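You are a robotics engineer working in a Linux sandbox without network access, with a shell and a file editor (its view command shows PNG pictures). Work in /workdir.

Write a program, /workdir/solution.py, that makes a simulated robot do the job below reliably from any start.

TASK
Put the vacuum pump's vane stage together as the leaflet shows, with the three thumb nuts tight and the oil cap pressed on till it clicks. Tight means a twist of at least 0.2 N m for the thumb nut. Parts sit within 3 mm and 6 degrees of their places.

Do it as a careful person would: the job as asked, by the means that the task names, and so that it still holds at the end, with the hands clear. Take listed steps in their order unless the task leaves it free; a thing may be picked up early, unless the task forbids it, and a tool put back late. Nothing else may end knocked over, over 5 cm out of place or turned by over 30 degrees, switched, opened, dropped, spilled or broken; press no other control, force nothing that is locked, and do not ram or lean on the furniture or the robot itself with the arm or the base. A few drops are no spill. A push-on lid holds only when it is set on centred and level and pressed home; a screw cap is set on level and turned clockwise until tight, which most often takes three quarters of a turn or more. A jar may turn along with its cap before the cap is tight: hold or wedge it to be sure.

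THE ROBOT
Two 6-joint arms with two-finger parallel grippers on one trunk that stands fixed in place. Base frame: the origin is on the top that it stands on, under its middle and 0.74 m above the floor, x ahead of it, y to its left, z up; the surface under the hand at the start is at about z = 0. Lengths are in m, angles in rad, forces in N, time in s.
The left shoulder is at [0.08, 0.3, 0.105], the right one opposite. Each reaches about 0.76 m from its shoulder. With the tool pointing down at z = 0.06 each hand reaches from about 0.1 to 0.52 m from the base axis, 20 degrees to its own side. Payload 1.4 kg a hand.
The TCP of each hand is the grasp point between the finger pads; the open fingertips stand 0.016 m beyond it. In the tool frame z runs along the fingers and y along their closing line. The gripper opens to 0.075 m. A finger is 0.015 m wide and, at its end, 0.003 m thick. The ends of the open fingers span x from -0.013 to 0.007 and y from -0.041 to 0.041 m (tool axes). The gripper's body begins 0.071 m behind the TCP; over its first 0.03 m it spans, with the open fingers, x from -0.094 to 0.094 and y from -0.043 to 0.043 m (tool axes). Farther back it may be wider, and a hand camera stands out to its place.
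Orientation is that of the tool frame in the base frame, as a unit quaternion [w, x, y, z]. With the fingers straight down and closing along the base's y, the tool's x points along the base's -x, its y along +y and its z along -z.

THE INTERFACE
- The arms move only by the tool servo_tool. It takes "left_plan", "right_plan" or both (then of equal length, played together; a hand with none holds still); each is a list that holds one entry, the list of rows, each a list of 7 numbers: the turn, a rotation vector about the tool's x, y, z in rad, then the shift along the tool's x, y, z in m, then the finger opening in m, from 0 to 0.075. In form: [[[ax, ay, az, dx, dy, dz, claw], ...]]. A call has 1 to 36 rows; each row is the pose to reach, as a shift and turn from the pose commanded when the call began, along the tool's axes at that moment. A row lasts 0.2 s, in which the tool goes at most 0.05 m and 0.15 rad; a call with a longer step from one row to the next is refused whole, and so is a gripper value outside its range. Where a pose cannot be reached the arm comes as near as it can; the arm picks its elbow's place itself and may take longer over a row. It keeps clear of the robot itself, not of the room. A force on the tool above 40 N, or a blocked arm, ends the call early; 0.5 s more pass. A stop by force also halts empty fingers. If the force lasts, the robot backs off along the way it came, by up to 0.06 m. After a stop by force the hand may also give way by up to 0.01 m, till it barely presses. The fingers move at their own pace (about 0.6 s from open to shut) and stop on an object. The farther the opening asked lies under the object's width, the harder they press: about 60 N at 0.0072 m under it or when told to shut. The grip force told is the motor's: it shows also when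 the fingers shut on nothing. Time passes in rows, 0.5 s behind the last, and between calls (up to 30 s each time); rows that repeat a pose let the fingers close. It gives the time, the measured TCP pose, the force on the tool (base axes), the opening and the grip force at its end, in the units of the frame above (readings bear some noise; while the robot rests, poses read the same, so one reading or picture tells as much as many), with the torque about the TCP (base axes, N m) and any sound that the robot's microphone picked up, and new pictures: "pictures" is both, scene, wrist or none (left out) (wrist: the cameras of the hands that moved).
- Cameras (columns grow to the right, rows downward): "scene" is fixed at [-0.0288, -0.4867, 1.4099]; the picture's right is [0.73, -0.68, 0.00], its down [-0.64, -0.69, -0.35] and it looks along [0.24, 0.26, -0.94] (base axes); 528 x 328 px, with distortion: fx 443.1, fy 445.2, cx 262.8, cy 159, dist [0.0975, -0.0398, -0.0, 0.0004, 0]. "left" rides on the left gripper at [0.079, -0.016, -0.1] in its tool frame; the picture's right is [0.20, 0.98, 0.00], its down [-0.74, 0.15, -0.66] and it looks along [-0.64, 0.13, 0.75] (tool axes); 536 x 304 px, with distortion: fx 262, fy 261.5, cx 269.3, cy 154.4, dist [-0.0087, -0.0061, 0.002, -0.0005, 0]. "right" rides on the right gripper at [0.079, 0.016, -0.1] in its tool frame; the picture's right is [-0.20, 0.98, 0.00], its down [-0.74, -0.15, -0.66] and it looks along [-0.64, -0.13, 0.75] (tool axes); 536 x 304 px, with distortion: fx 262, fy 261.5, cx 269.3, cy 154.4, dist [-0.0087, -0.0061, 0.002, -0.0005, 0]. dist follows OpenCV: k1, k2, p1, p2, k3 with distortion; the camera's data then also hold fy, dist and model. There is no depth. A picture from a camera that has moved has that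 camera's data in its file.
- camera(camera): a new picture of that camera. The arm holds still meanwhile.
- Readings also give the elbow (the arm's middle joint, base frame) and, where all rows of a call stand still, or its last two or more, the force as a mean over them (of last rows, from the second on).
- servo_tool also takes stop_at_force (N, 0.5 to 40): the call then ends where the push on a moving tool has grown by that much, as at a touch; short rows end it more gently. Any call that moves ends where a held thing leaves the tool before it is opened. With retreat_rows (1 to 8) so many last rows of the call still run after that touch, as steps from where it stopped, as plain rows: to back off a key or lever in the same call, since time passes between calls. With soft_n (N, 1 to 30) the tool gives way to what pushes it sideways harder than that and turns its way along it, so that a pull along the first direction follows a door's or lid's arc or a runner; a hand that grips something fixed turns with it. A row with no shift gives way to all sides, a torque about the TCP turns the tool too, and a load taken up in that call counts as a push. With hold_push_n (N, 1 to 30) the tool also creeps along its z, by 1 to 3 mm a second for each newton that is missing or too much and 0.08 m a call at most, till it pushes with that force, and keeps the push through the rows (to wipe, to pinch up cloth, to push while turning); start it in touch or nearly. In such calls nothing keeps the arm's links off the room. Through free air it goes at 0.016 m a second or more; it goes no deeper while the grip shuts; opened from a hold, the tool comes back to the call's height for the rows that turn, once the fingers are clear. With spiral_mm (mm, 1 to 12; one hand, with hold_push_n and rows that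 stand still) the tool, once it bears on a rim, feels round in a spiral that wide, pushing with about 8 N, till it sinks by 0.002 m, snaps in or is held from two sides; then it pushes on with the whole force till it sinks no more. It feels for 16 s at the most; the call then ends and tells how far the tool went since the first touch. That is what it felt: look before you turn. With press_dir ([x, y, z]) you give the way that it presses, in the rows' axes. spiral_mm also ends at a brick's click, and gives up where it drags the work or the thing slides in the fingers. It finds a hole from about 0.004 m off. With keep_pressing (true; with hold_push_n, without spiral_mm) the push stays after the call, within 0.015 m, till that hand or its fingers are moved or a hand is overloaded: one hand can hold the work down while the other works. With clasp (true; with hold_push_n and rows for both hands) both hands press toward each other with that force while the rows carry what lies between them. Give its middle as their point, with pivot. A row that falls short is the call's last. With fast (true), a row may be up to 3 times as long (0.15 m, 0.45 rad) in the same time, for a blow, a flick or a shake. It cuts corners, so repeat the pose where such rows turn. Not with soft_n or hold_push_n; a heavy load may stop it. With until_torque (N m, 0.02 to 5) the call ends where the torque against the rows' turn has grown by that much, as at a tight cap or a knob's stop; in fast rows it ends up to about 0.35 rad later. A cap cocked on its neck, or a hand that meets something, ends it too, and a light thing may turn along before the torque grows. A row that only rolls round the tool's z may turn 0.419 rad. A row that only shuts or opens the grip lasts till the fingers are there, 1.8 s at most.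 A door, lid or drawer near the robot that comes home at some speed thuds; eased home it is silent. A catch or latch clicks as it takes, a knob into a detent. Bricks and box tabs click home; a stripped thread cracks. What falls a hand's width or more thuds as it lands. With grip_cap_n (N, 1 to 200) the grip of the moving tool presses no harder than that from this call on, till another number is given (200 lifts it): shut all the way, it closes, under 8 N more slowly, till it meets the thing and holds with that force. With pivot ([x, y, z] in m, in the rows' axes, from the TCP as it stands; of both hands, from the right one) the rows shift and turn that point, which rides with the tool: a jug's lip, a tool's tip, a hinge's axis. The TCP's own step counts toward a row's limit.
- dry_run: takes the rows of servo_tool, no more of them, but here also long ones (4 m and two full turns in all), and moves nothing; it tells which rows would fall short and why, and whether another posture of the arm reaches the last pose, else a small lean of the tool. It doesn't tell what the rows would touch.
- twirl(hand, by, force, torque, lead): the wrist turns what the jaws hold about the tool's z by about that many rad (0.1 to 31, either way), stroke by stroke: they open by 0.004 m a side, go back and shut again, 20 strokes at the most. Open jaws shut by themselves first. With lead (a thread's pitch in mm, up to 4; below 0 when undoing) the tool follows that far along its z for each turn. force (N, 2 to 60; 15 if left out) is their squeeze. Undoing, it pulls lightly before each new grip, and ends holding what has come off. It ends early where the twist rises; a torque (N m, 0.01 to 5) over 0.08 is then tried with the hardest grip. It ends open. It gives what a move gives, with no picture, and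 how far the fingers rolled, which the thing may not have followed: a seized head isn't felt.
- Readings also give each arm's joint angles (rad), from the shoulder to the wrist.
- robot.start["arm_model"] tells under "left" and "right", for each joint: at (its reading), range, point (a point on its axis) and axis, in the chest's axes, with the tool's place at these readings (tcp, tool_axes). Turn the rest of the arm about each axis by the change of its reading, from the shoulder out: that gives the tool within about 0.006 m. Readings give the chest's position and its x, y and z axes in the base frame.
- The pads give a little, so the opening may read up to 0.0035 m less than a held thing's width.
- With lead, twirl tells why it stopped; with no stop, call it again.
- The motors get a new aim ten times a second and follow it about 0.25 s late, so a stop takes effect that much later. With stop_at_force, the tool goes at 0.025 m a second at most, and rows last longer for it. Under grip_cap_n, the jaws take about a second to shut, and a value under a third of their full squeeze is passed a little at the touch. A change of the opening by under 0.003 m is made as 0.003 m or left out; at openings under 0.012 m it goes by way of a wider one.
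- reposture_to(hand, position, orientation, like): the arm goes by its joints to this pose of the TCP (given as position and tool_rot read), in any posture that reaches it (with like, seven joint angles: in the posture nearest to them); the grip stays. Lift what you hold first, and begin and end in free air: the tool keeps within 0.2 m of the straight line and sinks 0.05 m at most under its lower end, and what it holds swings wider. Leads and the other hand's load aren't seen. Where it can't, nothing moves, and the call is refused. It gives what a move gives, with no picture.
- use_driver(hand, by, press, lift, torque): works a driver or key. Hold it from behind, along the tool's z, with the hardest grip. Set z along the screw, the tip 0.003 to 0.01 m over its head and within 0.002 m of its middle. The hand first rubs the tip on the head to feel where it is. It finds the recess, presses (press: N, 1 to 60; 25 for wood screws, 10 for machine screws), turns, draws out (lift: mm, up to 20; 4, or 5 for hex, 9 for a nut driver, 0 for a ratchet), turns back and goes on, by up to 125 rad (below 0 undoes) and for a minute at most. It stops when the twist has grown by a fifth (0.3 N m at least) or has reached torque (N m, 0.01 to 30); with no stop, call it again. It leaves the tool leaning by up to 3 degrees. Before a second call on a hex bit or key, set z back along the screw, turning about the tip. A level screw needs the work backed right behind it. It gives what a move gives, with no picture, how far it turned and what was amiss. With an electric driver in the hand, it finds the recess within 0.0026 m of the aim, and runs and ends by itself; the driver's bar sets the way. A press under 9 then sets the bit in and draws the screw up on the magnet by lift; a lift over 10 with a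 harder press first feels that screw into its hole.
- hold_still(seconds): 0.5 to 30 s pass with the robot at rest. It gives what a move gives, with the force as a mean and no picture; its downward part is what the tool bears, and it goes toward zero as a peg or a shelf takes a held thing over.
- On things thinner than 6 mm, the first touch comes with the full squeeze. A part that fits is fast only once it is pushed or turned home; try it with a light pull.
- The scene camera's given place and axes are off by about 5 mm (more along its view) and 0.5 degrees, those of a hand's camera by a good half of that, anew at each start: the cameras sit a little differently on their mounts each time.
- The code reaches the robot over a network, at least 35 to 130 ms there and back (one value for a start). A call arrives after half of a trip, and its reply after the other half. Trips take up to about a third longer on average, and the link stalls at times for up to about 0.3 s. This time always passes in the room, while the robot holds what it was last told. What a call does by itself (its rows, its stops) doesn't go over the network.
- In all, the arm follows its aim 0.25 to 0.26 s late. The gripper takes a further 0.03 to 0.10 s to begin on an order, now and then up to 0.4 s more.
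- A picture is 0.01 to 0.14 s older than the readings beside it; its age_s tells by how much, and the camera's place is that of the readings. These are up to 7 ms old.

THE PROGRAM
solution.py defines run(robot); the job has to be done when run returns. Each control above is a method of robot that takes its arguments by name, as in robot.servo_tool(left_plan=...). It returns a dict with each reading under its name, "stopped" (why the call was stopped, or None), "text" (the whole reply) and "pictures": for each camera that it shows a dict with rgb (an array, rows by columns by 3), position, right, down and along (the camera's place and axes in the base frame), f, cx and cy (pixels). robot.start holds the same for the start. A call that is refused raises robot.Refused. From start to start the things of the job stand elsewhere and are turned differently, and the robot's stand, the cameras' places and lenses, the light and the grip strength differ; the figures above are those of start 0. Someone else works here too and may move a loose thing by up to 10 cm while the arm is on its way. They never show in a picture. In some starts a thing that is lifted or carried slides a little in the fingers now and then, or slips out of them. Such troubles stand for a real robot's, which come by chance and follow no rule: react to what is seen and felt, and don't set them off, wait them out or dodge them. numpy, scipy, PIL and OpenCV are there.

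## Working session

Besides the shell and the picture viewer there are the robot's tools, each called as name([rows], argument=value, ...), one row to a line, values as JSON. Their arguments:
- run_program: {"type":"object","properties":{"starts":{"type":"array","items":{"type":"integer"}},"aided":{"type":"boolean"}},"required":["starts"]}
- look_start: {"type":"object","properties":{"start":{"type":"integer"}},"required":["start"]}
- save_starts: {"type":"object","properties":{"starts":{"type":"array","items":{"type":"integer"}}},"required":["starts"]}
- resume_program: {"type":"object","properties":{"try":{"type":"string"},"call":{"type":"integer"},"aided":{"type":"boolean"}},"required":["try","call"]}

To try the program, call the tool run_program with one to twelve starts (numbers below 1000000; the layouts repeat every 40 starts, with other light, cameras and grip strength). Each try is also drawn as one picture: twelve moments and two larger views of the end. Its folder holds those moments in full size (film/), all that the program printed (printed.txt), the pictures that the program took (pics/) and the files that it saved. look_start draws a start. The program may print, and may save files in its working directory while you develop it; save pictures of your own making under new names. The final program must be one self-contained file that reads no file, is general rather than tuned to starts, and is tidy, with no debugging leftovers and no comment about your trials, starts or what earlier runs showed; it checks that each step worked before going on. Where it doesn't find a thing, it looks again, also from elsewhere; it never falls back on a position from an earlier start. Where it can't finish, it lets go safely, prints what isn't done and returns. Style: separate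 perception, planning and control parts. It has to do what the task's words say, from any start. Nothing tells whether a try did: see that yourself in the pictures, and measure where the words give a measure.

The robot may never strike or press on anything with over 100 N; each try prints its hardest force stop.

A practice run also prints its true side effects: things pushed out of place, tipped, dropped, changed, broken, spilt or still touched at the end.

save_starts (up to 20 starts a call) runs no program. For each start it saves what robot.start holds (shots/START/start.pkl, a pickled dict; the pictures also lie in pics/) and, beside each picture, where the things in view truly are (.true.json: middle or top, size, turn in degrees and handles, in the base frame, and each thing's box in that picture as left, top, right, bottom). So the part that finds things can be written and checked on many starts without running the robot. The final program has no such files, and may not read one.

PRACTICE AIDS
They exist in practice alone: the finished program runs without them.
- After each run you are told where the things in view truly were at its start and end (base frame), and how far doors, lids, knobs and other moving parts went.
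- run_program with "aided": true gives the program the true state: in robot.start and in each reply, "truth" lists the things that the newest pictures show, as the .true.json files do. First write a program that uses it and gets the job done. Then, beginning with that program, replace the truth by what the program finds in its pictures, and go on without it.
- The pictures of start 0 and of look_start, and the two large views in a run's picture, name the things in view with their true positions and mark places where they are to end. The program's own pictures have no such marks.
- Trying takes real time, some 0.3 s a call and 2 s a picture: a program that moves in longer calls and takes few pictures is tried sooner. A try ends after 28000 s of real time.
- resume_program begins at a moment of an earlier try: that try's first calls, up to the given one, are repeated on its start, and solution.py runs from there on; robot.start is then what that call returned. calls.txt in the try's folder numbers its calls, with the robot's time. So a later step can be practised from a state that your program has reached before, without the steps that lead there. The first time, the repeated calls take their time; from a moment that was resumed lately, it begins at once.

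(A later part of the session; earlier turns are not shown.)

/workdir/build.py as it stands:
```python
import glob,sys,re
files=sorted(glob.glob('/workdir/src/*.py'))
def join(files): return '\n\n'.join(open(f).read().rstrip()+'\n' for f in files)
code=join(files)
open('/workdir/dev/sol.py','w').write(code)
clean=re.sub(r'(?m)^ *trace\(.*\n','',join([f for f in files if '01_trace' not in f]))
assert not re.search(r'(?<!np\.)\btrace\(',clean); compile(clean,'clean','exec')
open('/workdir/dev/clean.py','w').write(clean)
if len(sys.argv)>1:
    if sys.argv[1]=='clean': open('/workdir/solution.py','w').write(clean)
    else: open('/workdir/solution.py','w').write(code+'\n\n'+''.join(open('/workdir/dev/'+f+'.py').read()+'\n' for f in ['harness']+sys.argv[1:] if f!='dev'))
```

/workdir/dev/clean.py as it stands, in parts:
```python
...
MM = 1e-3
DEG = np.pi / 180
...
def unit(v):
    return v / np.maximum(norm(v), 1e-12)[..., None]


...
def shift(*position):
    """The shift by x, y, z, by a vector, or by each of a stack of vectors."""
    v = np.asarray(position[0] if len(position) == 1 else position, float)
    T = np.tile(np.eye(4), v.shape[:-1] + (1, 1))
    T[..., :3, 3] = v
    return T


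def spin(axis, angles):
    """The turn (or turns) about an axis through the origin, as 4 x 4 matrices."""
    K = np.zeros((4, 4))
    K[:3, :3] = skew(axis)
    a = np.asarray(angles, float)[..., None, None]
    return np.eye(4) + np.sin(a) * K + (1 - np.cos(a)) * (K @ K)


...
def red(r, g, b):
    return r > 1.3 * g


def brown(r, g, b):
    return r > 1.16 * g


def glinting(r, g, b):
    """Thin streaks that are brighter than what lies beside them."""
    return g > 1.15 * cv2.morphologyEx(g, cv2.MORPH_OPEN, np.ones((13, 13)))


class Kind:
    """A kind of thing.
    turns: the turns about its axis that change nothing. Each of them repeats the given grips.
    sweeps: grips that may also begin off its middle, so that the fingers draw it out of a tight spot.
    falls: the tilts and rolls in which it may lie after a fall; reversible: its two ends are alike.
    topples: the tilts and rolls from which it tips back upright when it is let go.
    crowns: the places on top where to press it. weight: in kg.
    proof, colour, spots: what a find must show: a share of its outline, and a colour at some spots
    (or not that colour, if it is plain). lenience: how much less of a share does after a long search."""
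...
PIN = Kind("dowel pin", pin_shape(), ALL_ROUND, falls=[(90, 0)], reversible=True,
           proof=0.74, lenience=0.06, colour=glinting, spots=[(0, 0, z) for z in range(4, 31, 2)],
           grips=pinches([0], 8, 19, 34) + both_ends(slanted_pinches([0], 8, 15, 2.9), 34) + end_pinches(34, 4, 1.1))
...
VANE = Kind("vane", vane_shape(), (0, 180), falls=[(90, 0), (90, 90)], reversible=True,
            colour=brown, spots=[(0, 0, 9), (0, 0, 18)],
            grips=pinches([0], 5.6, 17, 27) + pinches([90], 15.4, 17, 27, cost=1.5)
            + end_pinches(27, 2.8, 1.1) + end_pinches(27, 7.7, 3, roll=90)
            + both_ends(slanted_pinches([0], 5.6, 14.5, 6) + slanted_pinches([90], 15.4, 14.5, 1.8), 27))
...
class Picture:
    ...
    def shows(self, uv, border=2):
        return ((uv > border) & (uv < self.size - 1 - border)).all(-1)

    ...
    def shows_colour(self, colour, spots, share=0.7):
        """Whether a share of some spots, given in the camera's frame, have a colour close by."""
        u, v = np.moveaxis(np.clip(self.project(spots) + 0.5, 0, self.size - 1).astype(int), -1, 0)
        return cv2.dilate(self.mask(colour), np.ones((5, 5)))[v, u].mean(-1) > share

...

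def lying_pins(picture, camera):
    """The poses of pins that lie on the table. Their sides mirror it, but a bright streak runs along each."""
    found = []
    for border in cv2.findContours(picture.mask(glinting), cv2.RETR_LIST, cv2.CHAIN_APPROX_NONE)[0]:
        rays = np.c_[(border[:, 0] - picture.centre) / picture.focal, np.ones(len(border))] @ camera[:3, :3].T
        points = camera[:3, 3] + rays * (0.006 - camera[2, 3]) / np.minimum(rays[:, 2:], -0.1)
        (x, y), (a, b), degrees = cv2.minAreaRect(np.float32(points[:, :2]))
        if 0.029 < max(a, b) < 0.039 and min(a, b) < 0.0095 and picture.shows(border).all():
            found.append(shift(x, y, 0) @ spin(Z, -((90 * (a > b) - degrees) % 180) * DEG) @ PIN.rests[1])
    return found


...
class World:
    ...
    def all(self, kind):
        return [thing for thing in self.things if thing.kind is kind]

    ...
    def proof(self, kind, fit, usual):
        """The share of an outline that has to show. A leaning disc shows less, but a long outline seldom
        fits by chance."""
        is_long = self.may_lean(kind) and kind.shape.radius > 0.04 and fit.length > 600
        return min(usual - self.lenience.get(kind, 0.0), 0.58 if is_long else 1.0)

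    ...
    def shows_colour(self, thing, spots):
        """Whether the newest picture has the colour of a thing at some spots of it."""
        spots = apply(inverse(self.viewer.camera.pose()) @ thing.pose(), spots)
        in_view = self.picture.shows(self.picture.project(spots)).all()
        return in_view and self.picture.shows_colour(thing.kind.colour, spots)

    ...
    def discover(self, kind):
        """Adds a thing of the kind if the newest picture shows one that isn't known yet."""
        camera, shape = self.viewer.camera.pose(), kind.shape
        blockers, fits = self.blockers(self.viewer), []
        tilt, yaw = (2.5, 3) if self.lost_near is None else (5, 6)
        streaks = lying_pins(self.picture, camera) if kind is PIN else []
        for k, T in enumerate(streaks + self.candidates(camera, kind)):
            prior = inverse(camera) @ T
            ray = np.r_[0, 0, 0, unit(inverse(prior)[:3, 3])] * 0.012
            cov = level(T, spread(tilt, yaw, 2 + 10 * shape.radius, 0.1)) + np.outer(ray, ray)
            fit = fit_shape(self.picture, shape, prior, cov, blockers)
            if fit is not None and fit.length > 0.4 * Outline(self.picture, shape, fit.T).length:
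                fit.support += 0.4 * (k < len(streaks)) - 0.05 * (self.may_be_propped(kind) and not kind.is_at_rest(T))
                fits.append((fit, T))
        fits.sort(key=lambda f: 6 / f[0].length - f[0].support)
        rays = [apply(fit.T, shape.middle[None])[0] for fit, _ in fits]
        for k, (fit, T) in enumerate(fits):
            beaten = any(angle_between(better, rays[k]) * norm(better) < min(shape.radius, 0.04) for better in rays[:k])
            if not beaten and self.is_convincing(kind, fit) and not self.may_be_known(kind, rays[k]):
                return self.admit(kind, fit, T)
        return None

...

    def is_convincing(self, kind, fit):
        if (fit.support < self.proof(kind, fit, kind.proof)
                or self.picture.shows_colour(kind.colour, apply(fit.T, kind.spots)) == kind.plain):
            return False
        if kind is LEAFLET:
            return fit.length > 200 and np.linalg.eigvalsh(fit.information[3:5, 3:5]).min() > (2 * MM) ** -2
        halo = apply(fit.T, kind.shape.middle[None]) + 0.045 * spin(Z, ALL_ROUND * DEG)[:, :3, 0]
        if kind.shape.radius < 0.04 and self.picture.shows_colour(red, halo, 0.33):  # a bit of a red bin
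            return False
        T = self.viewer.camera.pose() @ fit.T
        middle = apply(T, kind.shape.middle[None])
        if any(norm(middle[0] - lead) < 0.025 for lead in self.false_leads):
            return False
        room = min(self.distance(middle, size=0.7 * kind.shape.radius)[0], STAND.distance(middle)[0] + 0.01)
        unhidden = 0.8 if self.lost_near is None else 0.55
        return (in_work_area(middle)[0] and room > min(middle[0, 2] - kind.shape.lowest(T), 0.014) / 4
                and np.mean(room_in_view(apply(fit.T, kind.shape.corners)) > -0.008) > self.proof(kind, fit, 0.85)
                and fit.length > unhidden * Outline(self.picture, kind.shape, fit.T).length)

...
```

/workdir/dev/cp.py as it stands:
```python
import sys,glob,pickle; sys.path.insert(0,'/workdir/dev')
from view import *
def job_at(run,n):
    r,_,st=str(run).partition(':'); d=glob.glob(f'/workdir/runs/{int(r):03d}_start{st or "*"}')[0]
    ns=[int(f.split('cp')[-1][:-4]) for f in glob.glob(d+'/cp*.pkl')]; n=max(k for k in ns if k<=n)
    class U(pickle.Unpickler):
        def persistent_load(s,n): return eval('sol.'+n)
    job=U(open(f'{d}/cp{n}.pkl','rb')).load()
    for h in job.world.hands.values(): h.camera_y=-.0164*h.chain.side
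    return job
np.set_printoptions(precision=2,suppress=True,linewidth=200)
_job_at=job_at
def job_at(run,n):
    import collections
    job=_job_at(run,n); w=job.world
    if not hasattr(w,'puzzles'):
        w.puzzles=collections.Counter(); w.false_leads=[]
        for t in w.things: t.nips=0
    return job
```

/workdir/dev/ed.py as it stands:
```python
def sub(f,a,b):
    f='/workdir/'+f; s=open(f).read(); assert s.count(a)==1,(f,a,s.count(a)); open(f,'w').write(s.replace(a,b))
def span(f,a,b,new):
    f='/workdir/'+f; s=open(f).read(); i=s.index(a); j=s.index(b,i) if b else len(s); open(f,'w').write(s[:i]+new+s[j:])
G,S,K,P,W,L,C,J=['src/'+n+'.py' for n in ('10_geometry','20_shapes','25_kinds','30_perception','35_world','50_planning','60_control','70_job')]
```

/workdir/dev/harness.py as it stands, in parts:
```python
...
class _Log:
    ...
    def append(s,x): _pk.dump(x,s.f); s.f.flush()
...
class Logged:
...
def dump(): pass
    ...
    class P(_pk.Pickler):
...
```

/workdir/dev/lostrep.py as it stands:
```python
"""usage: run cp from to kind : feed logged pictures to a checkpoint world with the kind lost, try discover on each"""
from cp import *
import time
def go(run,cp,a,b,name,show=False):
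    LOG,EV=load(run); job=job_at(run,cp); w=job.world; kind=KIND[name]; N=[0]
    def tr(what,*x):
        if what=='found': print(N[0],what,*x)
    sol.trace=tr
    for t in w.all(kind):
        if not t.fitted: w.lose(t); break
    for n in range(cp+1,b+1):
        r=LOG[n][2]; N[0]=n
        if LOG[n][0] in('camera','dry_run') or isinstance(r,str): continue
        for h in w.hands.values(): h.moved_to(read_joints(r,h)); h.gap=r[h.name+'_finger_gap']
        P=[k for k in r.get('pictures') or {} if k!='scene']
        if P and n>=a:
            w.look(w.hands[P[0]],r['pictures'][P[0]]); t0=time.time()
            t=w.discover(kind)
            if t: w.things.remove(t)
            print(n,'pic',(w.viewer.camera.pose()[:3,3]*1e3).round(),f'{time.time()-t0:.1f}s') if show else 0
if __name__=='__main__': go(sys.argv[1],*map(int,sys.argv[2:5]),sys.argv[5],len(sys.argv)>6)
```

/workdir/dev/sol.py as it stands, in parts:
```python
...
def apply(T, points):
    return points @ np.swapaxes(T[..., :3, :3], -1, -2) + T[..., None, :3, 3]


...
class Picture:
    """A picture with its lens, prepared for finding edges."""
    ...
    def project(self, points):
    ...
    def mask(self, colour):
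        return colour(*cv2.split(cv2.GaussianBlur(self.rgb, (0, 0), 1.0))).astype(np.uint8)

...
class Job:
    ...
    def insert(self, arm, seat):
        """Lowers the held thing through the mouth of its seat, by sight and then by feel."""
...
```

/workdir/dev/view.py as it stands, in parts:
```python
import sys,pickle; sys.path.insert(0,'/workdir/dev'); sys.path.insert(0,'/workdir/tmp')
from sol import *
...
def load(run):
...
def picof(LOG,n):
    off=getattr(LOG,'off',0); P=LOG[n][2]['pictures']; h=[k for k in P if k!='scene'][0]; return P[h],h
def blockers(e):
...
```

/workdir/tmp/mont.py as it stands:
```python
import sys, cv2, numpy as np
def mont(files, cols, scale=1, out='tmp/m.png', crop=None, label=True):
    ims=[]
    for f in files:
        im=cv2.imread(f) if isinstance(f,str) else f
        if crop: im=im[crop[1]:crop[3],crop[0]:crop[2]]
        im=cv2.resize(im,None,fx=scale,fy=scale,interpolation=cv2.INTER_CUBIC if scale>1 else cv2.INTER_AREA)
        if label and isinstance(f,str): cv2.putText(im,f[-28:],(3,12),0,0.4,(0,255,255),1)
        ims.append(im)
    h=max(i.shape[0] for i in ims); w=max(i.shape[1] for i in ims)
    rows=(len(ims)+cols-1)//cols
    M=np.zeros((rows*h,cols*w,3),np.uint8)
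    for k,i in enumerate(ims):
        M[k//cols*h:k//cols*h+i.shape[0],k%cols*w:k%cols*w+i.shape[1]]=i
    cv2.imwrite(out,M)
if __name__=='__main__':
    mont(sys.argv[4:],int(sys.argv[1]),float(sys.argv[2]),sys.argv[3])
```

run_program(starts=[811,817,823,829,834,842], aided=true)

```text
start 811: the program ran to its end; ended at 1766 s after 674 calls; force stops 0; side effects: none; picture: runs/081_start811/film.png
truly, at the start (base frame, m): dowel pin middle [0.38, 0.282, 0.021], turned -90.0 degrees; dowel pin middle [0.38, 0.238, 0.021], turned -90.0 degrees; slotted rotor middle [0.118, -0.075, 0.014], turned 54.0 degrees; stator ring middle [0.575, 0.264, 0.014], turned 58.0 degrees; end cover middle [0.443, -0.343, 0.016], turned 112.0 degrees; thumb nut middle [0.331, -0.219, 0.011], turned 86.0 degrees; thumb nut middle [0.409, -0.222, 0.011], turned 79.0 degrees; thumb nut middle [0.176, -0.199, 0.011], turned 89.0 degrees; oil cap middle [0.398, 0.061, 0.008], turned -42.0 degrees; leaflet middle [0.629, -0.264, 0.133], turned -92.0 degrees; oil can middle [0.66, 0.45, 0.093], turned -75.0 degrees; parts bin middle [0.62, -0.63, 0.063], turned -92.0 degrees
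truly, at the end (base frame, m): slotted rotor middle [0.118, -0.075, 0.014], turned 54.0 degrees; stator ring middle [0.575, 0.264, 0.014], turned 58.0 degrees; end cover middle [0.443, -0.343, 0.016], turned 112.0 degrees; thumb nut middle [0.331, -0.219, 0.011], turned 86.0 degrees; thumb nut middle [0.409, -0.222, 0.011], turned 79.0 degrees; thumb nut middle [0.176, -0.199, 0.011], turned 89.0 degrees; oil cap middle [0.398, 0.061, 0.008], turned -42.0 degrees
dowel pin: it slipped out of the fingers
dowel pin: it is not where it seemed to be
dowel pin: the fingers do not get to it
dowel pin: the hand does not get over it
dowel pin: the hand does not get over it
dowel pin: it is not where it seemed to be
dowel pin: the hand does not get over it
dowel pin: it is not where it seemed to be
dowel pin: there is no way to grip it
dowel pin: there is no way to grip it
dowel pin: there is no way to grip it
dowel pin: what was taken for it cannot be picked up
dowel pin: it is not where it seemed to be
dowel pin: it is not where it seemed to be
dowel pin: there is no way to grip it
dowel pin: there is no way to grip it
dowel pin: there is no way to grip it
^^^^^^^^^^^^^^^^^^^^^^^^
  File "solution.py", line 2107, in persist
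    raise Impasse(f"{name}: giving up")
<run_path>.Impasse: dowel pin: giving up

Not done: 1 x dowel pin, 1 x rotor, 1 x stator ring, 4 x vane, 1 x end cover, 3 x thumb nut, 1 x oil cap.

start 817: the program ran to its end; ended at 1873 s after 742 calls; force stops 0; side effects: none; picture: runs/081_start817/film.png
truly, at the start (base frame, m): dowel pin middle [0.38, 0.232, 0.021], turned -90.0 degrees; dowel pin middle [0.38, 0.188, 0.021], turned -90.0 degrees; slotted rotor middle [0.291, 0.284, 0.014], turned 27.0 degrees; stator ring middle [0.252, 0.097, 0.014], turned -86.0 degrees; end cover middle [0.338, -0.535, 0.016], turned 130.0 degrees; thumb nut middle [0.41, 0.003, 0.011], turned -79.0 degrees; thumb nut middle [0.415, -0.114, 0.011], turned -138.0 degrees; thumb nut middle [0.425, -0.046, 0.011], turned 113.0 degrees; oil cap middle [0.13, -0.087, 0.008], turned 132.0 degrees; leaflet middle [0.571, -0.259, 0.133], turned -91.0 degrees; oil can middle [0.66, 0.4, 0.093], turned -75.0 degrees
truly, at the end (base frame, m): dowel pin middle [0.324, -0.059, 0.057], turned -45.0 degrees; dowel pin middle [0.324, -0.141, 0.057], turned -4.0 degrees; stator ring middle [0.31, -0.1, 0.066], turned -90.0 degrees; end cover middle [0.31, -0.099, 0.095], turned -90.0 degrees; thumb nut middle [0.347, -0.1, 0.099], turned 151.0 degrees; thumb nut middle [0.277, -0.141, 0.099], turned -122.0 degrees; thumb nut middle [0.277, -0.059, 0.099], turned 30.0 degrees; oil cap middle [0.3, -0.099, 0.11], turned 163.0 degrees; leaflet middle [0.577, -0.261, 0.133], turned -92.0 degrees
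rotor: it slipped out of the fingers
vane: it slipped out of the fingers
vane: it slipped out of the fingers
end cover: it slipped out of the fingers
thumb nut: it slipped out of the fingers
The vane stage is together, the nuts are tight and the cap is on.

start 823: the program ran to its end; ended at 2318 s after 968 calls; force stops 0; side effects: none; picture: runs/081_start823/film.png
truly, at the start (base frame, m): dowel pin middle [0.38, 0.182, 0.021], turned -90.0 degrees; dowel pin middle [0.38, 0.138, 0.021], turned -90.0 degrees; slotted rotor middle [0.224, 0.177, 0.014], turned -79.0 degrees; stator ring middle [0.403, 0.024, 0.014], turned -9.0 degrees; vane middle [0.23, -0.333, 0.018], turned 0.0 degrees; vane middle [0.23, -0.371, 0.018], turned 0.0 degrees; vane middle [0.23, -0.409, 0.018], turned 0.0 degrees; vane middle [0.23, -0.447, 0.018], turned 0.0 degrees; end cover middle [0.406, -0.317, 0.016], turned -75.0 degrees; thumb nut middle [0.14, -0.149, 0.011], turned 159.0 degrees; thumb nut middle [0.131, -0.331, 0.011], turned 91.0 degrees; thumb nut middle [0.378, -0.146, 0.011], turned 47.0 degrees; oil cap middle [0.186, -0.01, 0.008], turned -86.0 degrees; oil can middle [0.66, 0.35, 0.093], turned -75.0 degrees; leaflet middle [0.605, -0.326, 0.133], turned -95.0 degrees
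truly, at the end (base frame, m): stator ring middle [0.309, -0.15, 0.066], turned -90.0 degrees; end cover middle [0.31, -0.149, 0.095], turned -90.0 degrees; thumb nut middle [0.347, -0.15, 0.099], turned 168.0 degrees; thumb nut middle [0.277, -0.191, 0.099], turned -112.0 degrees; thumb nut middle [0.277, -0.109, 0.099], turned 15.0 degrees; oil cap middle [0.3, -0.149, 0.11], turned -161.0 degrees; leaflet middle [0.605, -0.326, 0.133], turned -95.0 degrees
dowel pin: it slipped out of the fingers
dowel pin: it does not go in
rotor: it slipped out of the fingers
stator ring: it slipped out of the fingers
vane: it slipped out of the fingers
end cover: it slipped out of the fingers
thumb nut: the fingers do not get to it
thumb nut: the fingers do not get to it
thumb nut: the fingers do not get to it
thumb nut: no grip on it is left to try
thumb nut: the fingers missed it
thumb nut: it is not where it seemed to be
thumb nut: it slipped out of the fingers
thumb nut: it slipped out of the fingers
thumb nut: the fingers missed it
thumb nut: it slipped out of the fingers
thumb nut: it is not where it seemed to be
thumb nut: no grip on it is left to try
The vane stage is together, the nuts are tight and the cap is on.

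start 829: the program ran to its end; ended at 2165 s after 864 calls; force stops 0; side effects: none; picture: runs/081_start829/film.png
truly, at the start (base frame, m): dowel pin middle [0.38, 0.432, 0.021], turned -90.0 degrees; dowel pin middle [0.38, 0.388, 0.021], turned -90.0 degrees; slotted rotor middle [0.249, 0.576, 0.014], turned 177.0 degrees; stator ring middle [0.133, 0.446, 0.014], turned -175.0 degrees; vane middle [0.23, -0.159, 0.018], turned 0.0 degrees; vane middle [0.23, -0.197, 0.018], turned 0.0 degrees; end cover middle [0.327, -0.25, 0.016], turned -127.0 degrees; thumb nut middle [0.147, 0.053, 0.011], turned -98.0 degrees; thumb nut middle [0.169, -0.014, 0.011], turned 135.0 degrees; thumb nut middle [0.298, -0.06, 0.011], turned -33.0 degrees; oil cap middle [0.458, 0.12, 0.008], turned -20.0 degrees; leaflet middle [0.567, -0.159, 0.133], turned -87.0 degrees; parts bin middle [0.62, -0.48, 0.063], turned -92.0 degrees; oil can middle [0.66, 0.6, 0.093], turned -75.0 degrees
truly, at the end (base frame, m): stator ring middle [0.309, 0.1, 0.066], turned -90.0 degrees; end cover middle [0.309, 0.101, 0.095], turned -90.0 degrees; thumb nut middle [0.277, 0.141, 0.099], turned -111.0 degrees; thumb nut middle [0.347, 0.1, 0.099], turned 120.0 degrees; thumb nut middle [0.277, 0.059, 0.099], turned 109.0 degrees; oil cap middle [0.3, 0.101, 0.11], turned 138.0 degrees
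vane: it slipped out of the fingers
vane: it slipped out of the fingers
vane: the fingers do not get to it
vane: the fingers missed it
vane: it is not where it seemed to be
vane: the fingers missed it
vane: it is not where it seemed to be
end cover: it is not where it seemed to be
end cover: it slipped out of the fingers
thumb nut: it slipped out of the fingers
oil cap: it slipped out of the fingers
oil cap: it does not go in
oil cap: it is not where it seemed to be
The vane stage is together, the nuts are tight and the cap is on.

start 834: the program ran to its end; ended at 1346 s after 520 calls; force stops 0; side effects: none; picture: runs/081_start834/film.png
truly, at the start (base frame, m): stator ring middle [0.341, -0.096, 0.014], turned 63.0 degrees; vane middle [0.23, -0.483, 0.018], turned 0.0 degrees; vane middle [0.23, -0.521, 0.018], turned 0.0 degrees; vane middle [0.23, -0.559, 0.018], turned 0.0 degrees; vane middle [0.23, -0.597, 0.018], turned 0.0 degrees; end cover middle [0.343, -0.498, 0.016], turned 132.0 degrees; thumb nut middle [0.198, -0.34, 0.011], turned 113.0 degrees; thumb nut middle [0.064, -0.478, 0.011], turned -69.0 degrees; thumb nut middle [0.147, -0.28, 0.011], turned 28.0 degrees; oil cap middle [0.433, -0.252, 0.008], turned 34.0 degrees; leaflet middle [0.583, -0.426, 0.133], turned -84.0 degrees; oil can middle [0.66, 0.2, 0.093], turned -75.0 degrees
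truly, at the end (base frame, m): slotted rotor middle [0.297, -0.3, 0.066], turned -2.0 degrees; stator ring middle [0.309, -0.3, 0.066], turned -90.0 degrees; vane middle [0.461, -0.231, 0.003], turned 123.0 degrees; end cover middle [0.343, -0.498, 0.016], turned 132.0 degrees; thumb nut middle [0.198, -0.34, 0.011], turned 113.0 degrees; thumb nut middle [0.064, -0.478, 0.011], turned -69.0 degrees; thumb nut middle [0.147, -0.28, 0.011], turned 28.0 degrees; leaflet middle [0.586, -0.446, 0.133], turned -83.0 degrees
stator ring: it slipped out of the fingers
vane: it slipped out of the fingers
vane: the fingers missed it
vane: it is not where it seemed to be
vane: the fingers do not get to it
vane: the fingers do not get to it
vane: it is not where it seemed to be
vane: it is not where it seemed to be
vane: the fingers do not get to it
vane: the fingers do not get to it
vane: it does not go in
vane: it does not go in
vane: it is not where it seemed to be
vane: it is not where it seemed to be
vane: it is not where it seemed to be
vane: it is not where it seemed to be
vane: the fingers missed it
~^^^^^^^^^^^^^^^^^^^^^^^^^^^^
  File "solution.py", line 2107, in persist
    raise Impasse(f"{name}: giving up")
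<run_path>.Impasse: vane: giving up

Not done: 1 x vane, 1 x end cover, 3 x thumb nut, 1 x oil cap.

start 842: the program ran to its end; ended at 2326 s after 1038 calls; force stops 0; side effects: none; picture: runs/081_start842/film.png
truly, at the start (base frame, m): dowel pin middle [0.38, 0.332, 0.021], turned -90.0 degrees; dowel pin middle [0.38, 0.288, 0.021], turned -90.0 degrees; slotted rotor middle [0.174, 0.453, 0.014], turned -105.0 degrees; stator ring middle [0.207, 0.23, 0.014], turned 164.0 degrees; vane middle [0.23, -0.183, 0.018], turned 0.0 degrees; vane middle [0.23, -0.221, 0.018], turned 0.0 degrees; vane middle [0.23, -0.259, 0.018], turned 0.0 degrees; vane middle [0.23, -0.297, 0.018], turned 0.0 degrees; end cover middle [0.31, -0.408, 0.016], turned 86.0 degrees; thumb nut middle [0.077, -0.081, 0.011], turned -102.0 degrees; thumb nut middle [0.183, -0.004, 0.011], turned 142.0 degrees; thumb nut middle [0.283, -0.17, 0.011], turned -129.0 degrees; oil cap middle [0.43, -0.085, 0.008], turned 7.0 degrees; leaflet middle [0.59, -0.14, 0.133], turned -88.0 degrees; oil can middle [0.66, 0.5, 0.093], turned -75.0 degrees; parts bin middle [0.62, -0.58, 0.063], turned -92.0 degrees
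truly, at the end (base frame, m): stator ring middle [0.309, 0.0, 0.066], turned -90.0 degrees; end cover middle [0.295, 0.009, 0.096], turned 30.0 degrees; thumb nut middle [0.277, -0.041, 0.099], turned 166.0 degrees; thumb nut middle [0.347, 0.0, 0.099], turned 73.0 degrees; thumb nut middle [0.277, 0.041, 0.099], turned 127.0 degrees; oil cap middle [0.3, 0.001, 0.11], turned -79.0 degrees
dowel pin: it slipped out of the fingers
dowel pin: it slipped out of the fingers
stator ring: it slipped out of the fingers
vane: it slipped out of the fingers
thumb nut: the fingers do not get to it
thumb nut: it slipped out of the fingers
thumb nut: the fingers do not get to it
thumb nut: no grip on it is left to try
thumb nut: no grip on it is left to try
thumb nut: it is not where it seemed to be
The vane stage is together, the nuts are tight and the cap is on.
```

```bash
cd /workdir && dev/tr 81:811 | grep -E "found|TROUBLE|grip |fish|MOVED|DONE|phantom|false|TRUTH|FORCED" | grep -v "at grip" | cut -c1-150 | tail -n +14 | awk '!(/phantom/)' | head -70
```

```text
[30] TRUTH []
[30] TROUBLE it slipped out of the fingers
[43] found dowel pin 0.75 58 [385.1 220.7   3.9] [ 0.02 -1.   -0.  ] 1
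[49] grip dowel pin left yaw 91 pitch 10 10 8 aside 0.0 open 24 room 9 0.03
[65] DONE dowel pin
[66] MOVED dowel pin
[66] TROUBLE it is not where it seemed to be
[86] found dowel pin 0.75 86 [370.7  32.9  29.6] [-0.02 -0.04  1.  ] 0
[91] found dowel pin 0.87 32 [391.7 245.4  21.5] [0.   0.01 1.  ] -179
[93] found dowel pin 0.86 68 [ 37.2 297.6   3.9] [-0.99  0.17  0.  ] -100
[99] found dowel pin 0.85 34 [388.9 240.1  21.5] [-0.02 -0.04  1.  ] -179
[109] found dowel pin 0.89 42 [393.1 284.8  31.1] [-0.03  0.05  1.  ] 0
[111] found dowel pin 0.75 62 [395.9 309.4  20.8] [ 0.1  -0.09  0.99] 0
[115] grip dowel pin left yaw -44 pitch 34 40 8 aside 0.0 open 12 room -2 0.03
[120] grip dowel pin left yaw -45 pitch 24 30 8 aside 0.0 open 12 room -2 0.03
[125] grip dowel pin left yaw -44 pitch 15 20 8 aside 0.0 open 18 room -2 0.03
[129] grip dowel pin left yaw -44 pitch 45 50 8 aside 0.0 open 24 room -2 0.03
[134] grip dowel pin left yaw -30 pitch 45 50 8 aside 0.0 open 15 room -2 0.03
[139] grip dowel pin left yaw -59 pitch 45 50 8 aside 0.0 open 24 room 0 0.03
[144] grip dowel pin left yaw -59 pitch 15 20 8 aside 0.0 open 21 room -2 0.03
[154] TROUBLE the fingers do not get to it
[158] grip dowel pin left yaw -30 pitch 25 30 8 aside 0.0 open 12 room 0 0.03
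[163] grip dowel pin left yaw -30 pitch 15 20 8 aside 0.0 open 12 room 0 0.03
[168] grip dowel pin left yaw -30 pitch 35 40 8 aside 0.0 open 12 room 0 0.03
[173] grip dowel pin left yaw -59 pitch 26 30 8 aside 0.0 open 12 room 0 0.03
[178] grip dowel pin left yaw -15 pitch 26 30 8 aside 0.0 open 12 room 0 0.03
[183] grip dowel pin left yaw -15 pitch 16 20 8 aside 0.0 open 12 room 0 0.03
[188] grip dowel pin left yaw -59 pitch 36 40 8 aside 0.0 open 12 room 0 0.03
[193] grip dowel pin left yaw -15 pitch 36 40 8 aside 0.0 open 12 room 0 0.03
[196] TROUBLE the hand does not get over it
[200] grip dowel pin left yaw -74 pitch 26 30 8 aside 0.0 open 12 room 0 0.03
[205] grip dowel pin left yaw 0 pitch 26 30 8 aside 0.0 open 12 room 0 0.03
[210] grip dowel pin left yaw -74 pitch 16 20 8 aside 0.0 open 12 room 0 0.03
[215] grip dowel pin left yaw 0 pitch 16 20 8 aside 0.0 open 12 room 0 0.03
[220] grip dowel pin left yaw -74 pitch 36 40 8 aside 0.0 open 12 room 0 0.03
[225] grip dowel pin left yaw -1 pitch 36 40 8 aside 0.0 open 12 room 0 0.03
[230] grip dowel pin left yaw -89 pitch 27 30 8 aside 0.0 open 12 room 0 0.03
[235] grip dowel pin left yaw 15 pitch 27 30 8 aside 0.0 open 12 room 0 0.03
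[238] TROUBLE the hand does not get over it
[242] grip dowel pin left yaw -88 pitch 37 40 8 aside 0.0 open 24 room 0 0.03
[245] MOVED dowel pin
[245] TROUBLE it is not where it seemed to be
[252] found dowel pin 0.78 66 [397.7 306.1   8.5] [-0.   -1.    0.01] 0
[258] found dowel pin 1.04 54 [391.  108.4   3.9] [-0.22  0.98 -0.  ] -167
[268] found dowel pin 0.9 74 [ -5.2 302.6   3.9] [-0.97  0.25 -0.  ] -105
[270] found dowel pin 0.79 94 [386.5 206.9  20.5] [-0.   0.1  1. ] 0
[273] grip dowel pin left yaw 88 pitch 13 20 8 aside 0.0 open 18 room 4 0.03
[278] grip dowel pin left yaw -89 pitch 29 20 8 aside 0.0 open 15 room 3 0.03
[283] grip dowel pin left yaw -90 pitch 39 30 8 aside 0.0 open 15 room 2 0.03
[288] grip dowel pin left yaw -90 pitch 48 40 8 aside 0.0 open 12 room 1 0.03
[293] grip dowel pin left yaw -75 pitch 28 20 8 aside 0.0 open 12 room 1 0.03
[298] grip dowel pin left yaw 90 pitch 22 30 8 aside 0.0 open 12 room 1 0.03
[303] grip dowel pin left yaw -105 pitch 28 20 8 aside 0.0 open 12 room 1 0.03
[308] grip dowel pin left yaw -75 pitch 38 30 8 aside 0.0 open 12 room 1 0.03
[311] TROUBLE the hand does not get over it
[315] grip dowel pin left yaw -106 pitch 38 30 8 aside 0.0 open 12 room 0 0.03
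[322] grip dowel pin right yaw 90 pitch 42 50 8 aside 0.0 open 12 room 1 0.03
[327] grip dowel pin left yaw -73 pitch 49 40 8 aside 0.0 open 12 room 0 0.03
[334] grip dowel pin right yaw 78 pitch 41 50 8 aside 0.0 open 12 room 0 0.03
[338] MOVED dowel pin
[338] TROUBLE it is not where it seemed to be
[354] found dowel pin 0.96 82 [ 95.4 318.2   3.9] [-0.68  0.73 -0.  ] -137
[360] found dowel pin 0.75 92 [262.8  23.3  18. ] [-0.   -1.    0.01] 0
[368] found dowel pin 0.84 36 [388.9 240.9  21.6] [-0.01  0.03  1.  ] -179
[376] found dowel pin 0.87 30 [391.9 247.2  21.5] [0.03 0.03 1.  ] -179
[378] found dowel pin 1.01 70 [ 68.1 274.1   3.9] [-0.98  0.2   0.  ] -101
[386] found dowel pin 0.8 34 [389.1 252.4  31. ] [-0.14  0.37  0.92] -158
[394] found dowel pin 0.89 32 [391.9 245.   21.5] [-0.    0.01  1.  ] -179
[400] found dowel pin 0.75 38 [375.1  35.   17.2] [ 0.01 -1.    0.02] 1
[408] found dowel pin 0.84 30 [ 423.5 -355.2   25.2] [-0.29 -0.15  0.95] -61
```

```bash
cd /workdir && dev/tr 81:834 | grep -E "found|TROUBLE|grip |fish|MOVED|DONE|phantom|false|TRUTH|FORCED|gap " | grep -v "at grip\|servo_tool" | cut -c1-150 | tail -n 62
```

```text
[234] TROUBLE it is not where it seemed to be
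[244] found vane 0.87 82 [ 387.6 -329.6   14. ] [0.12 0.33 0.94] -158
[246] phantom
[250] found vane 0.87 94 [ 385.8 -326.7   13.2] [0.26 0.28 0.92] -160
[254] phantom
[258] found vane 0.76 90 [ 359.7 -238.9   69.8] [-0.68  0.15  0.72] 60
[262] phantom
[268] found vane 0.89 122 [ 390.7 -331.6   13.5] [ 0. -0.  1.] 23
[272] grip vane right yaw 23 pitch 0 0 6 aside 0.0 open 22 room 11 0.03
[277] MOVED vane
[277] TROUBLE it is not where it seemed to be
[281] found vane 0.81 74 [ 383.6 -327.3   14.6] [-0.05 -0.47  0.88] 113
[284] phantom
[287] found vane 0.88 64 [ 387.5 -328.4   15.2] [0.17 0.29 0.94] -156
[291] grip vane right yaw 23 pitch 0 0 6 aside 0.0 open 13 room 3 0.03
[300] TROUBLE the fingers do not get to it
[304] grip vane right yaw -68 pitch -10 -20 15 aside 0.0 open 25 room 4 0.06
[314] TROUBLE the fingers do not get to it
[318] grip vane right yaw -67 pitch -20 -30 15 aside 0.0 open 25 room 5 0.06
[325] gap 15.2 15.4
[358] TROUBLE it does not go in
[373] grip vane right yaw 77 pitch 10 10 6 aside 0.0 open 22 room 43 0.03
[377] grip vane right yaw 75 pitch 20 20 6 aside 0.0 open 22 room 33 0.03
[382] grip vane right yaw 75 pitch 0 0 6 aside 0.0 open 22 room 56 0.03
[386] grip vane right yaw 75 pitch 30 30 6 aside 0.0 open 22 room 11 0.03
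[391] grip vane right yaw -15 pitch 10 10 15 aside 0.0 open 31 room 42 0.03
[395] grip vane right yaw -15 pitch 0 0 15 aside 0.0 open 31 room 37 0.03
[398] gap 15.0 15.4
[423] TROUBLE it does not go in
[436] grip vane right yaw 107 pitch 10 10 6 aside 0.0 open 22 room 39 0.03
[439] MOVED vane
[439] TROUBLE it is not where it seemed to be
[442] found vane 0.84 86 [ 407.6 -172.    13.5] [-0.  0.  1.] 107
[443] phantom
[446] found vane 0.77 108 [ 409.6 -171.6   13.5] [-0. -0.  1.] 111
[450] grip vane right yaw 109 pitch 10 10 6 aside 0.0 open 22 room 39 0.03
[454] grip vane right yaw -74 pitch 10 10 6 aside 0.0 open 22 room 25 0.03
[457] MOVED vane
[457] TROUBLE it is not where it seemed to be
[460] found vane 0.92 80 [ 412.8 -162.7   13.5] [-0.  0.  1.] 16
[461] phantom
[463] found vane 0.77 126 [ 411.8 -168.    13.5] [0. 0. 1.] 106
[466] grip vane right yaw 107 pitch 10 10 6 aside 0.0 open 22 room 44 0.03
[469] MOVED vane
[469] TROUBLE it is not where it seemed to be
[472] found vane 0.78 74 [ 415.1 -162.9   13.5] [ 0. -0.  1.] -173
[473] phantom
[477] found vane 0.73 124 [ 413.7 -170.9   13.5] [ 0. -0.  1.] 112
[479] phantom
[482] found vane 0.8 122 [ 416.8 -171.1   13.5] [-0. -0.  1.] 109
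[484] phantom
[491] found vane 0.74 116 [ 408.7 -171.9   13.5] [-0. -0.  1.] 108
[494] grip vane right yaw -74 pitch 10 10 6 aside 0.0 open 22 room 27 0.03
[497] MOVED vane
[497] TROUBLE it is not where it seemed to be
[500] found vane 0.9 72 [ 416.2 -162.5   13.5] [0. 0. 1.] 17
[501] phantom
[508] found vane 0.96 104 [ 444.2 -254.4    4.8] [-0.61 -0.79  0.01] -36
[513] fish out vane right [ 444. -256.    2.] [  1.16 -12.69  -9.71  -6.75  18.7   14.82]
[518] TROUBLE the fingers missed it
    job.complete(seat); job.log.append(seat); say('DONE',seat.kind.name);  checkpoint(job)
[520]   camera right rows 0 t None gap None F None M None  {'taken': ''}
```

```bash
cd /workdir && dev/tr 81:811 20 34 | cut -c1-140 | head -20; python dev/view.py 81:811 43 45 66 111 113 270 -s 1.0 -c 3
```

```text
[20]   dry every row is in reach
[20] grip dowel pin left yaw 90 pitch 10 10 8 aside 0.0 open 24 room 8 0.03
[20] doubt pump base 10.2799309246603
[23] at grip [ 0.69 -0.72  0.45 -4.26  0.85 -2.51]
[23] at grip [ 0.69 -0.72  0.45  0.43  0.58 27.12]
[25] at grip [ 0.31 -0.01 -0.17 -0.56 -1.72 -1.06]
[26] at grip [-0.12 -0.06 -0.16 -0.59  0.15 -1.13]
[27] gap 6.6 8.0
[28] in hand [-0.15 -0.45 -0.26 -0.72  0.01 -1.05]
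[28] FORCED DROP dowel pin 13 [364.44 114.66 139.09]
[29]   servo_tool left rows 20 t 83.2 gap 0.0 F [-1.9, 1.3, -1.1] M [-0.02, -0.03, 0.04]  {'heard': 'thud'}
[30]   camera right rows 0 t None gap None F None M None  {'taken': ''}
[30] TRUTH []
[30] TROUBLE it slipped out of the fingers
```

View /workdir/tmp/a.png

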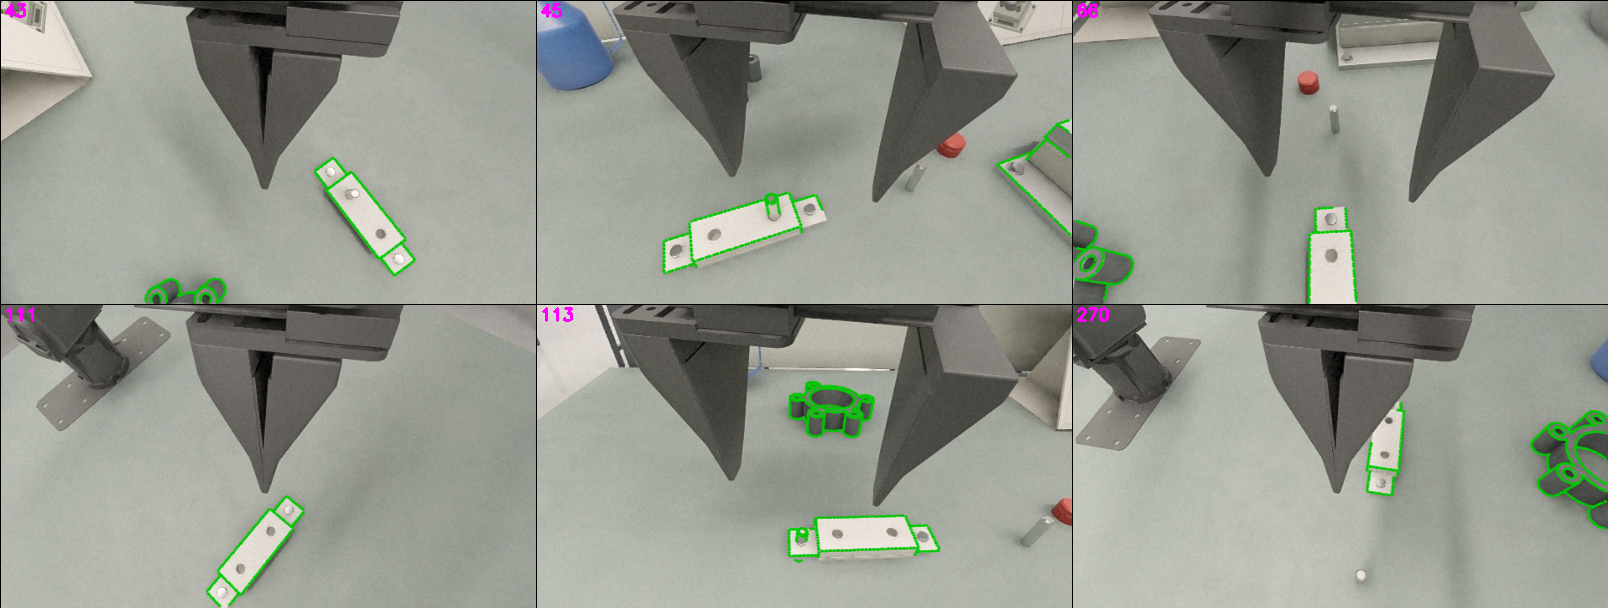

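```bash
cd /workdir && cat > tmp/t1.py <<'E'
import sys; sys.path.insert(0,'/workdir/dev')
from view import *
LOG,EV=load('81:811')
ims=[]
def stand(r,g,b):
    k=np.ones((13,13)); return (g>1.15*cv2.morphologyEx(g,cv2.MORPH_OPEN,k))|(g<0.87*cv2.morphologyEx(g,cv2.MORPH_CLOSE,k))
for n in range(31,43):
    r=LOG[n][2]
    if isinstance(r,dict) and set(r.get('pictures') or ())-{'scene'}:
        p,h=picof(LOG,n); pic=Picture(p,48); im=p['rgb'][:,:,::-1].copy(); m=pic.mask(stand)
        im[m>0]=im[m>0]//2+np.uint8([0,0,120]); cv2.putText(im,str(n),(4,16),0,.55,(255,0,255),2); ims.append(im)
LOG,EV=load('81:834')
for n in (268,446):
    p,h=picof(LOG,n); im=p['rgb'][:,:,::-1].copy(); cv2.putText(im,'834:'+str(n),(4,16),0,.55,(255,0,255),2); ims.append(im)
ims=ims[:4]+ims[-2:]
mont(ims,3,1,'/workdir/tmp/a.png')
E
python tmp/t1.py
```

```text
(no output)
```

View /workdir/tmp/a.png

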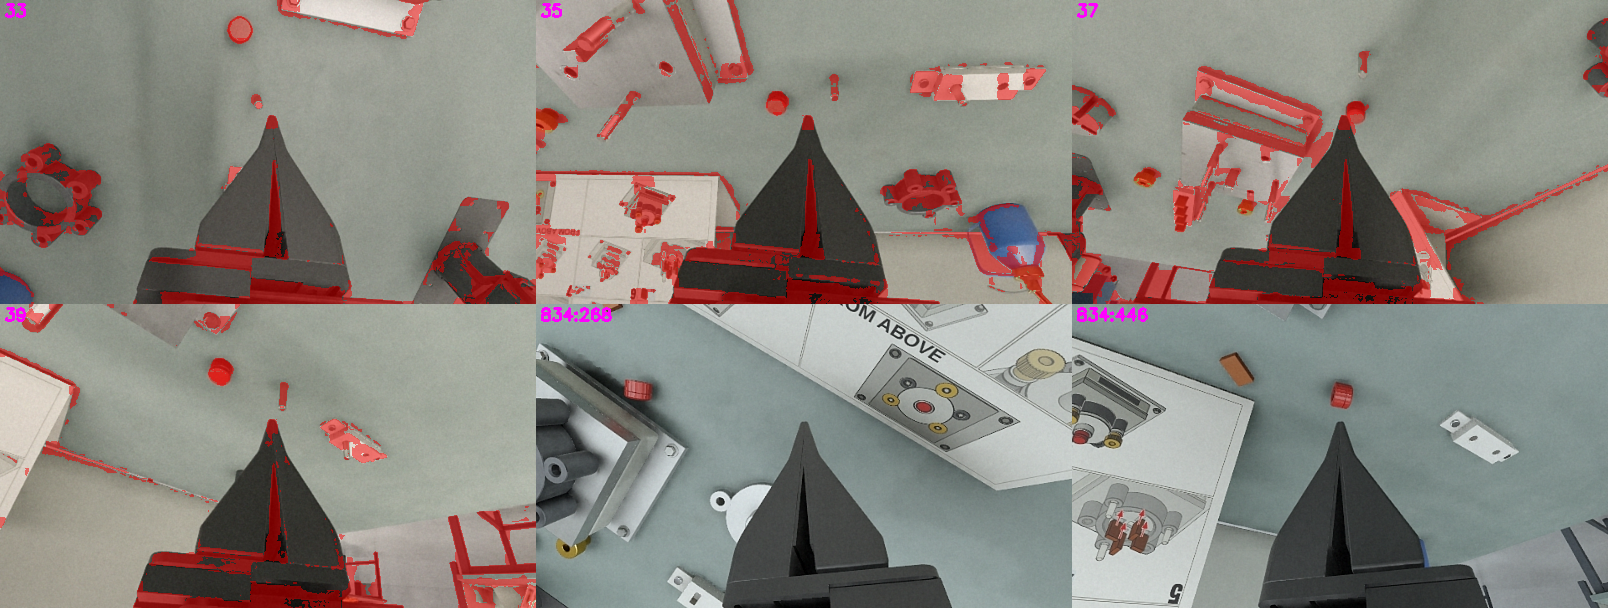

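```bash
cd /workdir && cat > tmp/t2.py <<'E'
import sys; sys.path.insert(0,'/workdir/dev')
from view import *
import glob,os
from multiprocessing import Pool
def one(d):
    r,st=os.path.basename(d).split('_start')
    try: LOG,EV=load(f'{int(r)}:{st}')
    except Exception as e: return None
    n0=LOG[0][1].get('n0',0); out={'vane':[], 'oil cap':[]}
    if n0: return None
    for e in EV:
        if e['ev']=='sight' and e['name'] in out and e['support']>.7 and not e['held']:
            try: p,h=picof(LOG,e['n'])
            except Exception: continue
            pic=Picture.__new__(Picture); pic.focal=np.float32([p['f'],p.get('fy',p['f'])]); pic.centre=np.float32([p['cx'],p['cy']]); pic.dist=np.float32(p['dist'])
            pt=np.array([[0,0,.020]]) if e['name']=='vane' else np.array([[0,0,.012]])
            u,v=pic.project(apply(e['fit'],pt))[0].round().astype(int)
            if 3<u<530 and 3<v<250:
                out[e['name']].append(p['rgb'][v-1:v+2,u-1:u+2].reshape(-1,3).mean(0))
    return d,out
ds=sorted(d for d in glob.glob('/workdir/runs/*') if os.path.exists(d+'/events.pkl'))[-70:]
with Pool(4) as P: R=[r for r in P.map(one,ds) if r]
pickle.dump(R,open('/workdir/tmp/hues.pkl','wb'))
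for name in ('vane','oil cap'):
    A=[np.array(o[name]) for d,o in R if len(o[name])>2]
    A=[a[a[:,0]>1.16*a[:,1]] for a in A]; A=[a for a in A if len(a)]
    for lab,f in (('r/g',lambda a:a[:,0]/a[:,1]),('hue',lambda a:(a[:,1]-a[:,2])/(a[:,0]-np.minimum(a[:,1],a[:,2])))):
        print(name,lab,len(A),'all',np.percentile(f(np.concatenate(A)),[0,1,5,50,95,99,100]).round(2),'per-run median',np.percentile([np.median(f(a)) for a in A],[0,5,50,95,100]).round(2))
E
timeout 500 python tmp/t2.py; nproc
```

```text
vane r/g 38 all [1.17 1.23 1.31 1.54 1.82 1.95 2.68] per-run median [1.36 1.45 1.58 1.74 1.8 ]
vane hue 38 all [0.01 0.27 0.31 0.36 0.41 0.43 0.45] per-run median [0.31 0.32 0.36 0.39 0.41]
oil cap r/g 37 all [1.18 1.28 1.43 2.32 3.66 4.17 6.92] per-run median [1.41 1.42 2.3  3.16 3.55]
oil cap hue 37 all [-0.21 -0.01  0.03  0.07  0.15  0.62  0.63] per-run median [-0.    0.03  0.07  0.13  0.62]
2
```

```bash
cd /workdir && cat > tmp/e2.py <<'E'
import sys; sys.path.insert(0,'/workdir/dev')
from ed import *
sub(K,'''def brown(r, g, b):''','''def crimson(r, g, b):
    return red(r, g, b) & (g - b < 0.18 * (r - b))


def brown(r, g, b):''')
sub(K,'''class Kind:''','''def streaky(r, g, b):
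    """Thin streaks that are brighter or darker than what lies beside them."""
    return glinting(r, g, b) | (g < 0.87 * cv2.morphologyEx(g, cv2.MORPH_CLOSE, np.ones((13, 13))))


class Kind:''')
span(P,'def lying_pins(',None,'''def patches(picture, camera, colour, height):
    """The borders of the patches of a colour, as they fall on a level plane, each with the rectangle round it."""
    for border in cv2.findContours(picture.mask(colour), cv2.RETR_LIST, cv2.CHAIN_APPROX_NONE)[0]:
        if picture.shows(border).all():
            rays = np.c_[(border[:, 0] - picture.centre) / picture.focal, np.ones(len(border))] @ camera[:3, :3].T
            points = camera[:2, 3] + rays[:, :2] * (height - camera[2, 3]) / np.minimum(rays[:, 2:], -0.1)
            yield points, cv2.minAreaRect(np.float32(points))


def lying_pins(picture, camera):
    """The poses of pins that lie on the table. Their sides mirror it, but a bright streak runs along each."""
    return [shift(x, y, 0) @ spin(Z, -((90 * (a > b) - degrees) % 180) * DEG) @ PIN.rests[1]
            for _, ((x, y), (a, b), degrees) in patches(picture, camera, glinting, 0.006)
            if 0.029 < max(a, b) < 0.039 and min(a, b) < 0.0095]


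def standing_pins(picture, camera):
    """The poses of pins that stand on the bare table. Each is a streak that points away from the camera."""
    found, length = [], 2 * PIN.shape.middle[2]
    for points, (middle, sides, _) in patches(picture, camera, streaky, 0.0):
        way = unit(middle - camera[:2, 3])
        along, across = (points - camera[:2, 3]) @ way, points @ [-way[1], way[0]]
        foot = along.max() * (1 - length / camera[2, 3]) - 4 * MM
        if max(sides) > 0.02 and 0.004 < np.ptp(across) < 0.012 and abs(along.min() - foot + 4 * MM) < 0.005:
            found.append(shift(*(camera[:2, 3] + foot * way), 0))
    return found
''')
sub(W,'''        streaks = lying_pins(self.picture, camera) if kind is PIN else []
''','''        streaks = lying_pins(self.picture, camera) + standing_pins(self.picture, camera) if kind is PIN else []
''')
sub(W,'''                fits.append((fit, T))
''','''                fits.append((fit, T, streaky if k < len(streaks) else kind.colour))
''')
sub(W,'''for fit, _ in fits]
        for k, (fit, T) in enumerate(fits):''','''for fit, _, _ in fits]
        for k, (fit, T, colour) in enumerate(fits):''')
sub(W,'''self.is_convincing(kind, fit) and''','''self.is_convincing(kind, fit, colour) and''')
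sub(W,'''    def is_convincing(self, kind, fit):
        if (fit.support < self.proof(kind, fit, kind.proof)
                or self.picture.shows_colour(kind.colour, apply(fit.T, kind.spots)) == kind.plain):
            return False
''','''    def is_convincing(self, kind, fit, colour):
        spots = apply(fit.T, kind.spots)
        if fit.support < self.proof(kind, fit, kind.proof) or self.picture.shows_colour(colour, spots) == kind.plain:
            return False
        if kind is VANE and self.picture.shows_colour(crimson, spots):  # the cap, on its side
            return False
''')
E
python tmp/e2.py && python build.py >/dev/null && awk 'length>120' dev/clean.py; ls runs/081_start811/*.pkl; cd dev && python lostrep.py 81:811 17 31 43 "dowel pin"; cat > ../tmp/t3.py <<'E'
import sys; sys.path.insert(0,'/workdir/dev')
from view import *
import glob,os
from multiprocessing import Pool
def one(d):
    r,st=os.path.basename(d).split('_start')
    try: LOG,EV=load(f'{int(r)}:{st}')
    except Exception as e: return None
    out={'vane':[], 'oil cap':[]}
    if LOG[0][1].get('n0',0): return None
    for e in [e for e in EV if e['ev']=='sight' and e['name'] in out and e['support']>.7 and not e['held']][::3]:
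        try: p,h=picof(LOG,e['n'])
        except Exception: continue
        pic=Picture(p,48); sp=apply(e['fit'],VANE.spots if e['name']=='vane' else np.array([[0,0,.007],[0,0,.012]]))
        if pic.shows(pic.project(sp)).all() and pic.shows_colour(brown,sp): out[e['name']].append(pic.shows_colour(crimson,sp))
    return out
ds=sorted(d for d in glob.glob('/workdir/runs/*') if os.path.exists(d+'/events.pkl'))[-70:]
with Pool(2) as P: R=[r for r in P.map(one,ds) if r]
for name in ('vane','oil cap'): a=np.concatenate([o[name] for o in R]); print(name,len(a),a.mean().round(3), max(np.mean(o[name]) for o in R if len(o[name])>3))
E
timeout 400 python ../tmp/t3.py
```

```text
runs/081_start811/calls.pkl
runs/081_start811/cp18.pkl
runs/081_start811/cp65.pkl
runs/081_start811/events.pkl
vane 779 0.004 0.17647058823529413
oil cap 180 0.983 1.0Traceback (most recent call last):
  File "/workdir/dev/lostrep.py", line 21, in <module>
    if __name__=='__main__': go(sys.argv[1],*map(int,sys.argv[2:5]),sys.argv[5],len(sys.argv)>6)
                             ~~^^^^^^^^^^^^^^^^^^^^^^^^^^^^^^^^^^^^^^^^^^^^^^^^^^^^^^^^^^^^^^^^^
  File "/workdir/dev/lostrep.py", line 5, in go
    LOG,EV=load(run); job=job_at(run,cp); w=job.world; kind=KIND[name]; N=[0]
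                          ~~~~~~^^^^^^^^
  File "/workdir/dev/cp.py", line 15, in job_at
    job=_job_at(run,n); w=job.world
  File "/workdir/dev/cp.py", line 5, in job_at
    ns=[int(f.split('cp')[-1][:-4]) for f in glob.glob(d+'/cp*.pkl')]; n=max(k for k in ns if k<=n)
                                                                         ~~~^^^^^^^^^^^^^^^^^^^^^^^
ValueError: max() iterable argument is empty
```

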